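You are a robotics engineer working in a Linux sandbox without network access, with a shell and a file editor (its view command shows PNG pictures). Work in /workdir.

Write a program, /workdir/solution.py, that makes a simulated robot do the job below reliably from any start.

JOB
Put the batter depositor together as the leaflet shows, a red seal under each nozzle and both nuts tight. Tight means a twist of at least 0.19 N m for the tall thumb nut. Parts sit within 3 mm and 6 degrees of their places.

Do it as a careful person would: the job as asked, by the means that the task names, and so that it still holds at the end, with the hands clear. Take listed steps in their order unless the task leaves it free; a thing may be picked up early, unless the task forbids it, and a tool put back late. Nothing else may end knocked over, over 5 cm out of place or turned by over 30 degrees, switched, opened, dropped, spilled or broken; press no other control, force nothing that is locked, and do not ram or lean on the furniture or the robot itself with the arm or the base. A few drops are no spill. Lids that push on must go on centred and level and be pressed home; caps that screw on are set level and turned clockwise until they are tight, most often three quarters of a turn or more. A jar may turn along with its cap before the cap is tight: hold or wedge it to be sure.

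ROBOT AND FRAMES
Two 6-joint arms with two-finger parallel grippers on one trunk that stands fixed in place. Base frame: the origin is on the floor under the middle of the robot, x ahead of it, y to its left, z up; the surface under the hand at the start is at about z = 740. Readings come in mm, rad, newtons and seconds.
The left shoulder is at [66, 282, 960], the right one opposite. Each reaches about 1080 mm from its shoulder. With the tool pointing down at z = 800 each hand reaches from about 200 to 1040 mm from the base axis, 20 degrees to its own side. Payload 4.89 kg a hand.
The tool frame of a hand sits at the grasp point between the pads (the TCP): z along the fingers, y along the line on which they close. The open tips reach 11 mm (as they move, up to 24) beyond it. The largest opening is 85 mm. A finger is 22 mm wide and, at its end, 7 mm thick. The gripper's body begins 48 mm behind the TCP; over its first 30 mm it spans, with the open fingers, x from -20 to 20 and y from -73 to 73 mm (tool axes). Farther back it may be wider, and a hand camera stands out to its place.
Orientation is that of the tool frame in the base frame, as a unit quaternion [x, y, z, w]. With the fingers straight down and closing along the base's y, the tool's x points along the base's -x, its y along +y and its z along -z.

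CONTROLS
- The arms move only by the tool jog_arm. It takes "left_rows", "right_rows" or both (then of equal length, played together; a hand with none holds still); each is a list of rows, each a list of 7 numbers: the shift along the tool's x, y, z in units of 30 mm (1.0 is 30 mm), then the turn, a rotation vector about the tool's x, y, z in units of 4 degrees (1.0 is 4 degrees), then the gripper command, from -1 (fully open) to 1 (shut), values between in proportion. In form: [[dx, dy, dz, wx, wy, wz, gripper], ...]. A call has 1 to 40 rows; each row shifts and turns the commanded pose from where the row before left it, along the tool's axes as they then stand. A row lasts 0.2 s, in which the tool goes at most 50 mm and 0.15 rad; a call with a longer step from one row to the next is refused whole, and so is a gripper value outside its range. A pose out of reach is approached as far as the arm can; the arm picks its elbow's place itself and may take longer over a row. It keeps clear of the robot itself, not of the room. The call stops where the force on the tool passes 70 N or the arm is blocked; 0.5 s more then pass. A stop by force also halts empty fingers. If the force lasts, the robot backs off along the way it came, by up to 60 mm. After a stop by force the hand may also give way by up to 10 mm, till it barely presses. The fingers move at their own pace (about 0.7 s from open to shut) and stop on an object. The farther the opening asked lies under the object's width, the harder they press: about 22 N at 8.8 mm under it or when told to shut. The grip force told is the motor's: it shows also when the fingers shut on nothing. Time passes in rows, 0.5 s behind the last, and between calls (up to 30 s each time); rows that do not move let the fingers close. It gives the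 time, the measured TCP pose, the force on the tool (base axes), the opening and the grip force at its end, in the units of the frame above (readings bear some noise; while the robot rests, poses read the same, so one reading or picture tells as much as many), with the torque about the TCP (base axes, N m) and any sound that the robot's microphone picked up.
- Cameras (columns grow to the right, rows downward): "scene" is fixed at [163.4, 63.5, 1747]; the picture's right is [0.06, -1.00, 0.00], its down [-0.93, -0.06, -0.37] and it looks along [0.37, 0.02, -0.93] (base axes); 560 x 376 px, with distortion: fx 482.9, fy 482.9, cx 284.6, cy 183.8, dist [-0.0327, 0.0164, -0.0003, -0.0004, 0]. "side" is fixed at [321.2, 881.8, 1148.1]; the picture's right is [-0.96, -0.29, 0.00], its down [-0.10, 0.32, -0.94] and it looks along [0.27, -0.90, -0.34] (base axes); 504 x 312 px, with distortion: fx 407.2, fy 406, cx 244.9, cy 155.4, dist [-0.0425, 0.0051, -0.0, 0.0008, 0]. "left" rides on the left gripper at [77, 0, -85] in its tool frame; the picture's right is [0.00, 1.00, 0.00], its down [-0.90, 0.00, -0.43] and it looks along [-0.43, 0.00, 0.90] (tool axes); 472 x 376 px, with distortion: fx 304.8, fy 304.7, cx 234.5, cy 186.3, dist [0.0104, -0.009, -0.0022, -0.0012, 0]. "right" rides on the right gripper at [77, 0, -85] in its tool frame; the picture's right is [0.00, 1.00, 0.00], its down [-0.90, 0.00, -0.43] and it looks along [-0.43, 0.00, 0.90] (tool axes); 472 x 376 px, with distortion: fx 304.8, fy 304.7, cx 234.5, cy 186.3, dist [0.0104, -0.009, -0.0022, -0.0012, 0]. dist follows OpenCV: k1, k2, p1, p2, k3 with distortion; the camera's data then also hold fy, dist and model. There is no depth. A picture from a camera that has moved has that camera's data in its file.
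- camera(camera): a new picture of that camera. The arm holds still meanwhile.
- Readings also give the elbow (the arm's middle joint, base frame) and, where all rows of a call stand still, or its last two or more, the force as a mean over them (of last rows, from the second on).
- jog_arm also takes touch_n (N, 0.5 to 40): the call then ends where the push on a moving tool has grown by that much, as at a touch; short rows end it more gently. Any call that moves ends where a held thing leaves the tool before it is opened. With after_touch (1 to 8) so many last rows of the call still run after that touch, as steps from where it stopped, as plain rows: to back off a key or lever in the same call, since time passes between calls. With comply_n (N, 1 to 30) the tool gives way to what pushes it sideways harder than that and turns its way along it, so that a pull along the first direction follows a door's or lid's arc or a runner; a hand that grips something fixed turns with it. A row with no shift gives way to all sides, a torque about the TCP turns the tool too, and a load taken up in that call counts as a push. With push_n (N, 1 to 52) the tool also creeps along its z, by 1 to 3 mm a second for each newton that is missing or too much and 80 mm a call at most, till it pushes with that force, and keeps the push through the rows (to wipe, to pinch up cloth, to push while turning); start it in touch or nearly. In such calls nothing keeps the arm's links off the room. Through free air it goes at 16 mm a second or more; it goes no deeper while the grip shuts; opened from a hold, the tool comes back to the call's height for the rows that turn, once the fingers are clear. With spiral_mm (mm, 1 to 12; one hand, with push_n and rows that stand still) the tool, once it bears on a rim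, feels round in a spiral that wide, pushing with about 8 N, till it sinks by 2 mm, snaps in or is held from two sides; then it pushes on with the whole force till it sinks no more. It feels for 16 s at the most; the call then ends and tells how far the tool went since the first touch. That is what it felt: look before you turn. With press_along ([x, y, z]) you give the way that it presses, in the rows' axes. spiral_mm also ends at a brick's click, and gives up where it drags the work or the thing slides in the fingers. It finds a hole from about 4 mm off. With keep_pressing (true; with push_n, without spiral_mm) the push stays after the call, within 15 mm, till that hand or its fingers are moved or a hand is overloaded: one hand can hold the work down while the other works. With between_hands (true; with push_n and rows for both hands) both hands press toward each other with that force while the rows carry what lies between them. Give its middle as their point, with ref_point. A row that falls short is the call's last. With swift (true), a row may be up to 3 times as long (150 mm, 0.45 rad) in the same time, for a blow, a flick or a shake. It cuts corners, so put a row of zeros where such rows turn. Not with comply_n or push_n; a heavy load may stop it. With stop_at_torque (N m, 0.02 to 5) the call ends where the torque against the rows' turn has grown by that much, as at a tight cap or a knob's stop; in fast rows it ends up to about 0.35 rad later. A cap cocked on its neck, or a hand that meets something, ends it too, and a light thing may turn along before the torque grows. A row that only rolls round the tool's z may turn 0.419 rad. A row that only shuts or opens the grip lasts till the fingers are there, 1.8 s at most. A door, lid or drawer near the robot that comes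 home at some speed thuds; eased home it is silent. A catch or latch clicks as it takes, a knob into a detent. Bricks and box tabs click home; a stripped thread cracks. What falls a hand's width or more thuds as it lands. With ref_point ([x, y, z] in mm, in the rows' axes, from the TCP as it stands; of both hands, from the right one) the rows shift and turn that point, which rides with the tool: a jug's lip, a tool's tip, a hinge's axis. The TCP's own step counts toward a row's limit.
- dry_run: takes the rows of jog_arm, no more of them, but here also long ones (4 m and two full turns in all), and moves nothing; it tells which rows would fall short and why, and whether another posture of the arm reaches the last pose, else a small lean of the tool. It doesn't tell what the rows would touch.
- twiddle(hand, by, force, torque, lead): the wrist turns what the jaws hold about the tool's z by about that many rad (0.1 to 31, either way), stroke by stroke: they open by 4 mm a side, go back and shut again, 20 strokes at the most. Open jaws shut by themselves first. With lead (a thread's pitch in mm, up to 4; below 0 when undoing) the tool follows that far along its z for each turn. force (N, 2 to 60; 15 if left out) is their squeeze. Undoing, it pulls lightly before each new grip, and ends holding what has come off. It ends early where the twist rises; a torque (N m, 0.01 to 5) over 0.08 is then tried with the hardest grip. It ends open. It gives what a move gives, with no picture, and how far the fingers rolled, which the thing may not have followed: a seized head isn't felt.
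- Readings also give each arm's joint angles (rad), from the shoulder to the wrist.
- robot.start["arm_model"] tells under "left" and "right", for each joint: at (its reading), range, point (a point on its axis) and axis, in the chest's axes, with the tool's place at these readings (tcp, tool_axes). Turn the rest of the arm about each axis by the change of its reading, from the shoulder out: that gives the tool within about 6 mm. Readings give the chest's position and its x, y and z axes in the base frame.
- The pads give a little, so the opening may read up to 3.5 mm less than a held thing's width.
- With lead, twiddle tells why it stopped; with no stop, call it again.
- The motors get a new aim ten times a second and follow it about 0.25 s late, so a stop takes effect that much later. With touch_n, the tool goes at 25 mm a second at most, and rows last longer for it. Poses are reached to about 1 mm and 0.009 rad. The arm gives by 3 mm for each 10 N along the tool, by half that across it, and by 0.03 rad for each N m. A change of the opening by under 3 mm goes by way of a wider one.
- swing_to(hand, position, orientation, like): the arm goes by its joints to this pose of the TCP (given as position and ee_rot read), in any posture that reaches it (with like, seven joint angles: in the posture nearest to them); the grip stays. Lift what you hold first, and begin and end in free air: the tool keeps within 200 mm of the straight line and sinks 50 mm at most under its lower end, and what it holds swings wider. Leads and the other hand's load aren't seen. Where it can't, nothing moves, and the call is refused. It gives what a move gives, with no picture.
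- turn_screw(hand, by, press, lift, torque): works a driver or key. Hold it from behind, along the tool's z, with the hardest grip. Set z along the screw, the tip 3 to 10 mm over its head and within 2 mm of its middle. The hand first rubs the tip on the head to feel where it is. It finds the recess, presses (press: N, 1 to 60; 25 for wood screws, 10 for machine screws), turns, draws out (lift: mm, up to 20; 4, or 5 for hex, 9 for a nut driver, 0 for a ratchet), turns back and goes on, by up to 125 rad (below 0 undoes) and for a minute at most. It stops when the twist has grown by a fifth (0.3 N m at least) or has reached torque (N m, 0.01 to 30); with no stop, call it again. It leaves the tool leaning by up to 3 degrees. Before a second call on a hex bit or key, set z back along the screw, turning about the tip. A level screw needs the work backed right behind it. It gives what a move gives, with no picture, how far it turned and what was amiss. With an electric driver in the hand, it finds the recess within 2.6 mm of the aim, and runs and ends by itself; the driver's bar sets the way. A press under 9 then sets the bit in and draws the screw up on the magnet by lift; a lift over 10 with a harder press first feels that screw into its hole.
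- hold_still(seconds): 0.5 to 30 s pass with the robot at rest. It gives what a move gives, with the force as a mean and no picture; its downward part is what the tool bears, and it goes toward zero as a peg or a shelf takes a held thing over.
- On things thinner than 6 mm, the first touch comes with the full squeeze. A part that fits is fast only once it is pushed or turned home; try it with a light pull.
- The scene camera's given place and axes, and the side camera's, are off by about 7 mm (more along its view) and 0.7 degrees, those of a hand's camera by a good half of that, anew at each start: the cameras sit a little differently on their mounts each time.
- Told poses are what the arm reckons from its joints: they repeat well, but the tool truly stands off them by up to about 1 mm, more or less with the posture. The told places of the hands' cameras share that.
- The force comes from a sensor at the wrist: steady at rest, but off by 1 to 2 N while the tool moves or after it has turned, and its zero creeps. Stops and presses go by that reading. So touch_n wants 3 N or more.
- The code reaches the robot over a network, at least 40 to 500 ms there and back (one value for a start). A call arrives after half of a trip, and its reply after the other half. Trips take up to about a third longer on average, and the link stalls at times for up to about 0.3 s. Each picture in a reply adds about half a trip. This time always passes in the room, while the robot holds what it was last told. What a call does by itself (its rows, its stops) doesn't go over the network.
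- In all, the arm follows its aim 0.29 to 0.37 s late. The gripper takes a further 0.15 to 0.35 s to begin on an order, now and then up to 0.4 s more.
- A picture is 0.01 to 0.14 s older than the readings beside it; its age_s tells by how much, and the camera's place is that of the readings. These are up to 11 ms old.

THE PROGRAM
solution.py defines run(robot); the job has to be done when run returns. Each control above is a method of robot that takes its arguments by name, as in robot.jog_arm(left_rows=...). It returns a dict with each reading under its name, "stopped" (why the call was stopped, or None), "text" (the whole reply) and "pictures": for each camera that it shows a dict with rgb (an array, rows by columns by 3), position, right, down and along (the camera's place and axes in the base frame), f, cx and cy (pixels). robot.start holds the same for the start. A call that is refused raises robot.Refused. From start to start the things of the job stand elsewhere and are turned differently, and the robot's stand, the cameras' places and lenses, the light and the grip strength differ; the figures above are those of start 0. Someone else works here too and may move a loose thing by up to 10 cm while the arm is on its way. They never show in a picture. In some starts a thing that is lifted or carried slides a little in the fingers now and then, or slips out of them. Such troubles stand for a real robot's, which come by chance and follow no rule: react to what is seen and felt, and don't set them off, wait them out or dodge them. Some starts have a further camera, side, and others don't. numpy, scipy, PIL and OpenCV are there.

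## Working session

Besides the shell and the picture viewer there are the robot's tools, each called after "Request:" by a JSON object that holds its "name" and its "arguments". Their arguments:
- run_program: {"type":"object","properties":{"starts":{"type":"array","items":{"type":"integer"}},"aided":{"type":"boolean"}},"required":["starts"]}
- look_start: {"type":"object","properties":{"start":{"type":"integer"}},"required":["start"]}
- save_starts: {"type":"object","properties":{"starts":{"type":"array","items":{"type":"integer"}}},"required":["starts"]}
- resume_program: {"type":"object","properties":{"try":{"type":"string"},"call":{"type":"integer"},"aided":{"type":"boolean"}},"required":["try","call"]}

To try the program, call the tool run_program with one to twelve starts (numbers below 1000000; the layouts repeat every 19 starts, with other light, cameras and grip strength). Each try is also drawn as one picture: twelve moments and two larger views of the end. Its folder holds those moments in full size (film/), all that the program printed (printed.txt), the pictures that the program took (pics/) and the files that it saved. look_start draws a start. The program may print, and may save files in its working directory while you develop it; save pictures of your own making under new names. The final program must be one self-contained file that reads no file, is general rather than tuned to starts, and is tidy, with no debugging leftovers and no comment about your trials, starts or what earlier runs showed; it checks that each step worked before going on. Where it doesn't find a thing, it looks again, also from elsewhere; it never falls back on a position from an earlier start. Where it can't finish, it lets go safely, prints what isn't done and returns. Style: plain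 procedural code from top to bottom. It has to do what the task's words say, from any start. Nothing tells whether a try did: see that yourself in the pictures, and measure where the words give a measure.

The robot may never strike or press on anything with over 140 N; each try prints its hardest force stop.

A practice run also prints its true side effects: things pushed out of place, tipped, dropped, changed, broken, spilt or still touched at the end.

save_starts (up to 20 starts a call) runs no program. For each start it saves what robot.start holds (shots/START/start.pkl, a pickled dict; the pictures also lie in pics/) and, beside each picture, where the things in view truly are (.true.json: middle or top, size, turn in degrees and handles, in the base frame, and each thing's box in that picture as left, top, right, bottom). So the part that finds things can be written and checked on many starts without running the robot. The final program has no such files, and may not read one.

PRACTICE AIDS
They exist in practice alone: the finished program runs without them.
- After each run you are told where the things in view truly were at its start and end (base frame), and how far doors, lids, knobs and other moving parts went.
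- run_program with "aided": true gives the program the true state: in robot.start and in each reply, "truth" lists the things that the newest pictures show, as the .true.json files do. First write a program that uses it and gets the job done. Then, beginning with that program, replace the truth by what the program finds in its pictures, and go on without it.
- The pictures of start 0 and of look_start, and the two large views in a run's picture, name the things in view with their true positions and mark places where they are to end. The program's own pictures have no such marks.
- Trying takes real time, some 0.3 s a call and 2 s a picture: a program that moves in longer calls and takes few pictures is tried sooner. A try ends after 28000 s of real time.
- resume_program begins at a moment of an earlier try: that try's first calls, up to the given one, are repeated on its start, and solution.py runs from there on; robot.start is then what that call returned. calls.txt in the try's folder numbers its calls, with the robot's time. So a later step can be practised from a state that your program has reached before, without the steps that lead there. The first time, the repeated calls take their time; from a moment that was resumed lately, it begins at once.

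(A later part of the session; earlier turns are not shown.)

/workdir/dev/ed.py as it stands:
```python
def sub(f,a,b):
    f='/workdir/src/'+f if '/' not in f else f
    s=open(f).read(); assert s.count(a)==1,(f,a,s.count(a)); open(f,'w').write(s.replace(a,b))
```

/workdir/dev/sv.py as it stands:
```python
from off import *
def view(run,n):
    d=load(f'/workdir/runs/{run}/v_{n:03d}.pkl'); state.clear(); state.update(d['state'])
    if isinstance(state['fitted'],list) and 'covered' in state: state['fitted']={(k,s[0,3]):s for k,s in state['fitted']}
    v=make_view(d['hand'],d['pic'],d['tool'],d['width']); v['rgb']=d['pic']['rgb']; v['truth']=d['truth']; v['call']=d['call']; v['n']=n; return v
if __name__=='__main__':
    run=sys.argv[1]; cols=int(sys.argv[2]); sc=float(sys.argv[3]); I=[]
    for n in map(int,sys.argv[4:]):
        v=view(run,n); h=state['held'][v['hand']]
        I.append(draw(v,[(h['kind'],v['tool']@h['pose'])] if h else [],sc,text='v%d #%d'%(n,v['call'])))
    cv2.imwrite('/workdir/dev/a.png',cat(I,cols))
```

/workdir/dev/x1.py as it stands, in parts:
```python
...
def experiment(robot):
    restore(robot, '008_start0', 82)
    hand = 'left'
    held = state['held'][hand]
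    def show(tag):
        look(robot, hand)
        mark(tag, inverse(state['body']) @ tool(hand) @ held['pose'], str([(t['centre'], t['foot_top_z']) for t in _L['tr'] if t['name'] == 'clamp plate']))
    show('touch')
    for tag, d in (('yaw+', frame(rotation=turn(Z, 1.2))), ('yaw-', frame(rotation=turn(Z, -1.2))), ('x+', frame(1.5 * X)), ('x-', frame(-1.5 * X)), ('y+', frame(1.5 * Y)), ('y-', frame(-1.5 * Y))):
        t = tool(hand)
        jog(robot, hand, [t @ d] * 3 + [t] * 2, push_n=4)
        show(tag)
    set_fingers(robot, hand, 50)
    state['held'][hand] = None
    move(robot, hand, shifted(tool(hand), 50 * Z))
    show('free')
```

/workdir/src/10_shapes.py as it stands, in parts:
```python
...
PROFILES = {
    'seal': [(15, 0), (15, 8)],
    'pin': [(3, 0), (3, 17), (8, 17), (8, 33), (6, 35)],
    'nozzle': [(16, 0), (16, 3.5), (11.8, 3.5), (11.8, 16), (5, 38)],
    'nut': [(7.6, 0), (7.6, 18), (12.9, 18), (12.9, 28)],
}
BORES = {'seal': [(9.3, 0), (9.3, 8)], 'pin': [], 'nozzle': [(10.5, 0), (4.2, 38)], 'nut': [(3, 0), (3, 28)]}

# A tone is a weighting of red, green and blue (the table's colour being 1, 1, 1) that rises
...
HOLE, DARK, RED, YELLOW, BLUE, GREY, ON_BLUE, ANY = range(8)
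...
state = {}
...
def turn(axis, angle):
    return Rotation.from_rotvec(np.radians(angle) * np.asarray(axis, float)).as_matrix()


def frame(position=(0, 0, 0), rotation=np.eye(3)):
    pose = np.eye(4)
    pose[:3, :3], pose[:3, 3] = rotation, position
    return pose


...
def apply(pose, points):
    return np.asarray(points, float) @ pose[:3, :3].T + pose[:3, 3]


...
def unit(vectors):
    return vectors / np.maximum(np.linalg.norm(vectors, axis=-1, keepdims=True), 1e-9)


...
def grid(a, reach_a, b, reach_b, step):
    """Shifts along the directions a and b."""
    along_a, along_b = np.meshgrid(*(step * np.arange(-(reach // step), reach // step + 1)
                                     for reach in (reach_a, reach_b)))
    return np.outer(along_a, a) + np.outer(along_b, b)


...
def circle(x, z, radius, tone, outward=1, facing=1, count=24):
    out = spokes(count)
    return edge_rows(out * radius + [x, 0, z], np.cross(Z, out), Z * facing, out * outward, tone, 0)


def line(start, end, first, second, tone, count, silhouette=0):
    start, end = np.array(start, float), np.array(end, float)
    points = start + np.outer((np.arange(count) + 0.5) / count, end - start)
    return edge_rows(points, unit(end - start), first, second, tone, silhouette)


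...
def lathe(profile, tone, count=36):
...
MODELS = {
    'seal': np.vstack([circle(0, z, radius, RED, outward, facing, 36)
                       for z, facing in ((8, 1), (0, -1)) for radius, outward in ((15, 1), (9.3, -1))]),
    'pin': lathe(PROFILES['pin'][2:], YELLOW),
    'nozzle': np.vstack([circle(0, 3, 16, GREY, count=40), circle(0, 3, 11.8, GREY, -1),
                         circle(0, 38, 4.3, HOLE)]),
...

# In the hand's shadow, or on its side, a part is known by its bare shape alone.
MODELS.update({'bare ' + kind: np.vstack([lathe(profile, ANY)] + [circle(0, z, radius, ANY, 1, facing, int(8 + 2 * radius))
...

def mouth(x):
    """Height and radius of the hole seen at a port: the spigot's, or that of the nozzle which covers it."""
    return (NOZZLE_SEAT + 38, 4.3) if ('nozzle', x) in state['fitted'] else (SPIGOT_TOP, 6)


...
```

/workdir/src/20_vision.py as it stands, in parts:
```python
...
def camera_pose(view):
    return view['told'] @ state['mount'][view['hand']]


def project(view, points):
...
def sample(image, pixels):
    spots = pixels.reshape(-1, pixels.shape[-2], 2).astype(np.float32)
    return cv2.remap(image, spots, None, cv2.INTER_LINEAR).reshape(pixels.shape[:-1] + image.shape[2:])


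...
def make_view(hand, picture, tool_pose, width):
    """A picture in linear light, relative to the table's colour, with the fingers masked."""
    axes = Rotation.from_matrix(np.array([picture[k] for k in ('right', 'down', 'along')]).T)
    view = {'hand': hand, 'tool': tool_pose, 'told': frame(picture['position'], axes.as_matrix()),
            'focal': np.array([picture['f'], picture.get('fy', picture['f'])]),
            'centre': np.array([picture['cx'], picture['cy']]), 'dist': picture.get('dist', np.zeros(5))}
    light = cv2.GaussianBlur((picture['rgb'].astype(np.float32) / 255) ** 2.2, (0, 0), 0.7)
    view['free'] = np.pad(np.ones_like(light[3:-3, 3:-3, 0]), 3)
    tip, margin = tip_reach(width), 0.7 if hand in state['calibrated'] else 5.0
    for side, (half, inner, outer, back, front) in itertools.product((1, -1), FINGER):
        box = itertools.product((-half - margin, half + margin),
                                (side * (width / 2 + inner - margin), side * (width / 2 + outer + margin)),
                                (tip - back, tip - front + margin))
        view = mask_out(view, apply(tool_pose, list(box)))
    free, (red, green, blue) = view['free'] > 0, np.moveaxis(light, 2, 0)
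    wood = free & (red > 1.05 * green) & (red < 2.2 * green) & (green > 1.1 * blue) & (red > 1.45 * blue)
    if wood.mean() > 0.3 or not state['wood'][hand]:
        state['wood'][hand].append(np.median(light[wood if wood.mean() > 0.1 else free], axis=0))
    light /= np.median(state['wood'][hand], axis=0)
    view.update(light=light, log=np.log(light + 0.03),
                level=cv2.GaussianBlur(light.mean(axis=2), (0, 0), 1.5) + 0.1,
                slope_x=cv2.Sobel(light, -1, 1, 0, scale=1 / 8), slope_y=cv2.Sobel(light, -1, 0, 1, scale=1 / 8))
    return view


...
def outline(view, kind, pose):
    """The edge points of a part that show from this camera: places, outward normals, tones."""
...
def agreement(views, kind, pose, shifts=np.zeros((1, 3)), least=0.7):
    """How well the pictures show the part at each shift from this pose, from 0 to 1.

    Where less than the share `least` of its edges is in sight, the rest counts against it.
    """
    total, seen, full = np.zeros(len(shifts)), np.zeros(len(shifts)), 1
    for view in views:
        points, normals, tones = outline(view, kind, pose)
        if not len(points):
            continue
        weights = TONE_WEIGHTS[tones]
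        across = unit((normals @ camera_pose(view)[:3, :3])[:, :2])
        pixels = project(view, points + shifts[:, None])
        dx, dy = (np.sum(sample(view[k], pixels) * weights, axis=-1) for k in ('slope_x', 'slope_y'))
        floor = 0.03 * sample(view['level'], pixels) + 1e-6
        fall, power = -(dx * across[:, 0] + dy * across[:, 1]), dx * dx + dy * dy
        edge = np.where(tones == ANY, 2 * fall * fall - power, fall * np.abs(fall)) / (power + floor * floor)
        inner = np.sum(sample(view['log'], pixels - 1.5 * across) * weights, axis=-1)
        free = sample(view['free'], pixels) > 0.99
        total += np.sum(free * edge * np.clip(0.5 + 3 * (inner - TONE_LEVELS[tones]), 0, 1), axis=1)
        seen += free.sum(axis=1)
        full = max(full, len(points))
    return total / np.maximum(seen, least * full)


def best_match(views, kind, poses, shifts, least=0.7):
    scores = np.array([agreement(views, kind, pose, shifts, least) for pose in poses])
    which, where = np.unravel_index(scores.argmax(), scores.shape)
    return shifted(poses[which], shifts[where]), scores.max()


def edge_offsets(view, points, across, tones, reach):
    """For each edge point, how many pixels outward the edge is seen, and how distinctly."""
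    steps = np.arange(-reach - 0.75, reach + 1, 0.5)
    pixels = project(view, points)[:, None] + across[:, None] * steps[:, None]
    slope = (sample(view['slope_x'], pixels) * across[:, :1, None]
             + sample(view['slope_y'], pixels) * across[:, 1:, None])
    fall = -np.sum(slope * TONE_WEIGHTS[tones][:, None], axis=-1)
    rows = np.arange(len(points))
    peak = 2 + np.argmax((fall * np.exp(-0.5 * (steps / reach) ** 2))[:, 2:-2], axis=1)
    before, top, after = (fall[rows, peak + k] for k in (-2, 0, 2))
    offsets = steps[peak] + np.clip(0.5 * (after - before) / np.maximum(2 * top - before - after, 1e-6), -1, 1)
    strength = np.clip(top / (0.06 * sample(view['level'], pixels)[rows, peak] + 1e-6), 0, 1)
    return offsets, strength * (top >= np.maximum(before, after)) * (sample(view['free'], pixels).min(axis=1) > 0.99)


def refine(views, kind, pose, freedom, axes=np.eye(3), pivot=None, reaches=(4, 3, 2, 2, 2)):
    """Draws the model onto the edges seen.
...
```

```bash
cd /workdir/dev; python3 - <<'E'
from ed import sub
sub('20_vision.py',"""    rows = np.arange(len(points))
""","""    fall[tones == ANY] = np.abs(fall[tones == ANY])
    rows = np.arange(len(points))
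""")
s=open('../src/10_shapes.py').read()
a=s.index("# In the hand's shadow"); b=s.index("def mouth(x)")
s=s[:a]+'''# Models for a part that is in the hand or toppled: they hold from any side and in any light.
MODELS.update({
    'loose seal': np.vstack([lathe(PROFILES['seal'], RED), rims([(15, 8), (9.3, 8), (15, 0), (9.3, 0)], ANY)]),
    'loose pin': np.vstack([MODELS['pin'], lathe([(3, 0), (3, 15)], ANY, 12), rims(PROFILES['pin'][2:], ANY)]),
    'loose nozzle': np.vstack([lathe(PROFILES['nozzle'], ANY), rims([(16, 0), (10.5, 0), (5.2, 38)], ANY),
                               rims([(4.2, 38)], HOLE)]),
    'loose nut': np.vstack([MODELS['nut'], rims([(12.9, 28)], ANY)]),
    'loose valve': MODELS['valve'],
    'loose plate': np.where(np.arange(14) == 12, ANY, MODELS['plate']),
})


'''+s[b:]
s=s.replace("BORES = {'seal': [(9.3, 0), (9.3, 8)], 'pin': [], 'nozzle': [(10.5, 0), (4.2, 38)], 'nut': [(3, 0), (3, 28)]}\n","")
s=s.replace('''def line(start''','''def rims(corners, tone):
    return np.vstack([circle(0, z, radius, tone, facing=facing) for radius, z in corners for facing in (1, -1)])


def line(start''')
open('../src/10_shapes.py','w').write(s)
sub('20_vision.py',"log=np.log(light + 0.03),","log=np.log(light + 0.03), hue=np.log(light + 0.008),")
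sub('20_vision.py',"sample(view['log'], pixels - 1.5 * across)","sample(view['hue'], pixels - 1.5 * across)")
E
cat > t6.py <<'E'
from sv import *
def snug(v,m,pose):
    pts,nr,tones=outline(v,m,pose); ac=unit((nr@camera_pose(v)[:3,:3])[:,:2])
    off,st=edge_offsets(v,pts,ac,tones,2)
    free=sample(v['free'],project(v,pts))>.99
    return np.sum(st*np.exp(-.5*(off/.6)**2))/max(free.sum(),.3*len(pts))
def hold(v,kind,pose):
    m='loose '+kind; ax=v['tool'][:3,:3]; pivot=apply(v['tool'],[0,0,18])
    rnd=kind in PROFILES
    near=refine([v],m,pose,np.array([1,.3,1,0,1,0] if rnd else [1,.5,1,0,1,.5]),ax,pivot,(3,2,2))
    F=[]
    for a in np.arange(-3,4)*(5 if rnd else 2):
        far,_=best_match([v],m,[frame(pivot,turn(ax[:,1],a))@frame(-pivot)@pose],grid(ax[:,0],9,ax[:,2],9,.75),.3)
        far=refine([v],m,far,np.array([4,.3,4,0,5,0] if rnd else [4,.5,4,0,2,.5]),ax,pivot,(4,3,2,2))
        F.append((snug(v,m,far),far))
    sb,far=max(F,key=lambda x:x[0])
    return near,far,snug(v,m,near),sb
def d(v,p,q):
    ax=v['tool'][:3,:3]
    return np.r_[(p[:3,3]-q[:3,3])@ax,Rotation.from_matrix(p[:3,:3]@q[:3,:3].T).as_rotvec(degrees=True)@ax[:,1]].round(1)
for n in range(28,96):
    v=view('008_start0',n); h=state['held'][v['hand']]
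    if not h or 87<n<93: continue
    p=v['tool']@h['pose']; t=time.time()
    if 20<p[2,3]-740<100: continue
    a,b,sa,sb=hold(v,h['kind'],p)
    print(n,h['kind'],'z%.0f'%(p[2,3]-740),d(v,a,p),'%.2f %.2f'%(sa,agreement([v],'loose '+h['kind'],a,least=.3)[0]),d(v,b,p),'%.2f'%sb)
E
python3 t6.py
```

```text
29 valve z0 [-0.   0.8 -0.3 -0.1] 0.73 0.98 [-0.2  0.8 -0.2 -0.3] 0.73
30 valve z130 [-0.5  0.4 -0.5 -0.2] 0.72 0.96 [-1.   0.4  0.  -0.6] 0.73
35 pin z0 [0.4 0.4 0.3 0.4] 0.48 0.51 [-2.8  0.5  2.8 -1.5] 0.56
36 pin z103 [ 0.   0.4  0.3 -0. ] 0.50 0.43 [-2.8  0.5  2.9 -1.5] 0.60
40 seal z-0 [-0.8  0.4  0.1 -0.2] 0.68 0.82 [-1.3  0.4  0.7 -0.6] 0.73
41 seal z129 [-0.7  0.5  0.1  0.7] 0.70 0.79 [-1.1  0.5  0.7  1.2] 0.75
45 seal z0 [-0.8  0.5 -0.8 -0. ] 0.56 0.80 [-0.4  0.5 -1.3  0.9] 0.58
46 seal z130 [-0.9  0.4 -0.7  0.1] 0.63 0.78 [-0.5  0.4 -1.2  1.4] 0.63
50 seal z-0 [-0.8  0.3  0.2 -0.3] 0.76 0.84 [-1.5  0.3  1.1 -1.2] 0.78
51 seal z130 [-0.8  0.2 -0.2  0.7] 0.68 0.69 [-0.4  0.2 -0.6  2.3] 0.74
55 seal z0 [-0.8  0.7 -0.2 -0.3] 0.73 0.80 [-1.5  0.7  0.7 -1.7] 0.74
56 seal z129 [-0.9  0.3 -0.1  0.6] 0.72 0.75 [-0.6  0.3 -0.4  2. ] 0.75
60 nozzle z0 [0.3 0.4 0.5 0.7] 0.39 0.74 [-5.8  0.3  8.1  3.8] 0.42
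61 nozzle z130 [-0.3  0.1  0.4 -0.1] 0.60 0.91 [-2.1  0.   4.8  3.2] 0.51
65 nozzle z-0 [ 0.4  0.6 -0.2  0.3] 0.41 0.75 [-6.   0.3  7.8  3.2] 0.44
66 nozzle z130 [-0.3  0.   0.  -0.1] 0.62 0.80 [-11.6   0.1   5.7  -7.9] 0.58
70 nozzle z0 [0.1 0.4 0.4 0.5] 0.33 0.69 [-6.6  0.5  8.2  3.2] 0.45
71 nozzle z131 [-0.2  0.2  0.1 -0.1] 0.63 0.81 [-0.3  0.2  0.3 -0.1] 0.62
75 nozzle z-0 [0.1 0.5 0.3 0.3] 0.43 0.67 [-6.1  0.3  8.3  3.8] 0.41
76 nozzle z130 [-0.1  0.   0.  -0.1] 0.66 0.87 [-0.2  0.   0.2 -0. ] 0.66
80 plate z-0 [-0.2  0.3  0.5 -0.1] 0.56 0.79 [ 0.   0.3 -0.2  0.6] 0.58
81 plate z147 [ 0.3  0.3 -0.3  0.6] 0.67 0.80 [ 0.3  0.3 -0.3  0.5] 0.68
85 nut z-0 [-0.2  0.2  0.3  0.6] 0.56 0.71 [-0.9  0.2  1.4  1.7] 0.57
86 nut z148 [-0.1  0.2  0.5  1.1] 0.51 0.80 [-1.1  0.2  2.2  2.3] 0.60
94 nut z0 [-0.   0.3  0.3  0.9] 0.56 0.72 [-0.9  0.3  1.8  2.5] 0.58
95 nut z148 [-0.4  0.   0.7  0.7] 0.59 0.78 [-1.9  0.1  2.9  2. ] 0.65
```

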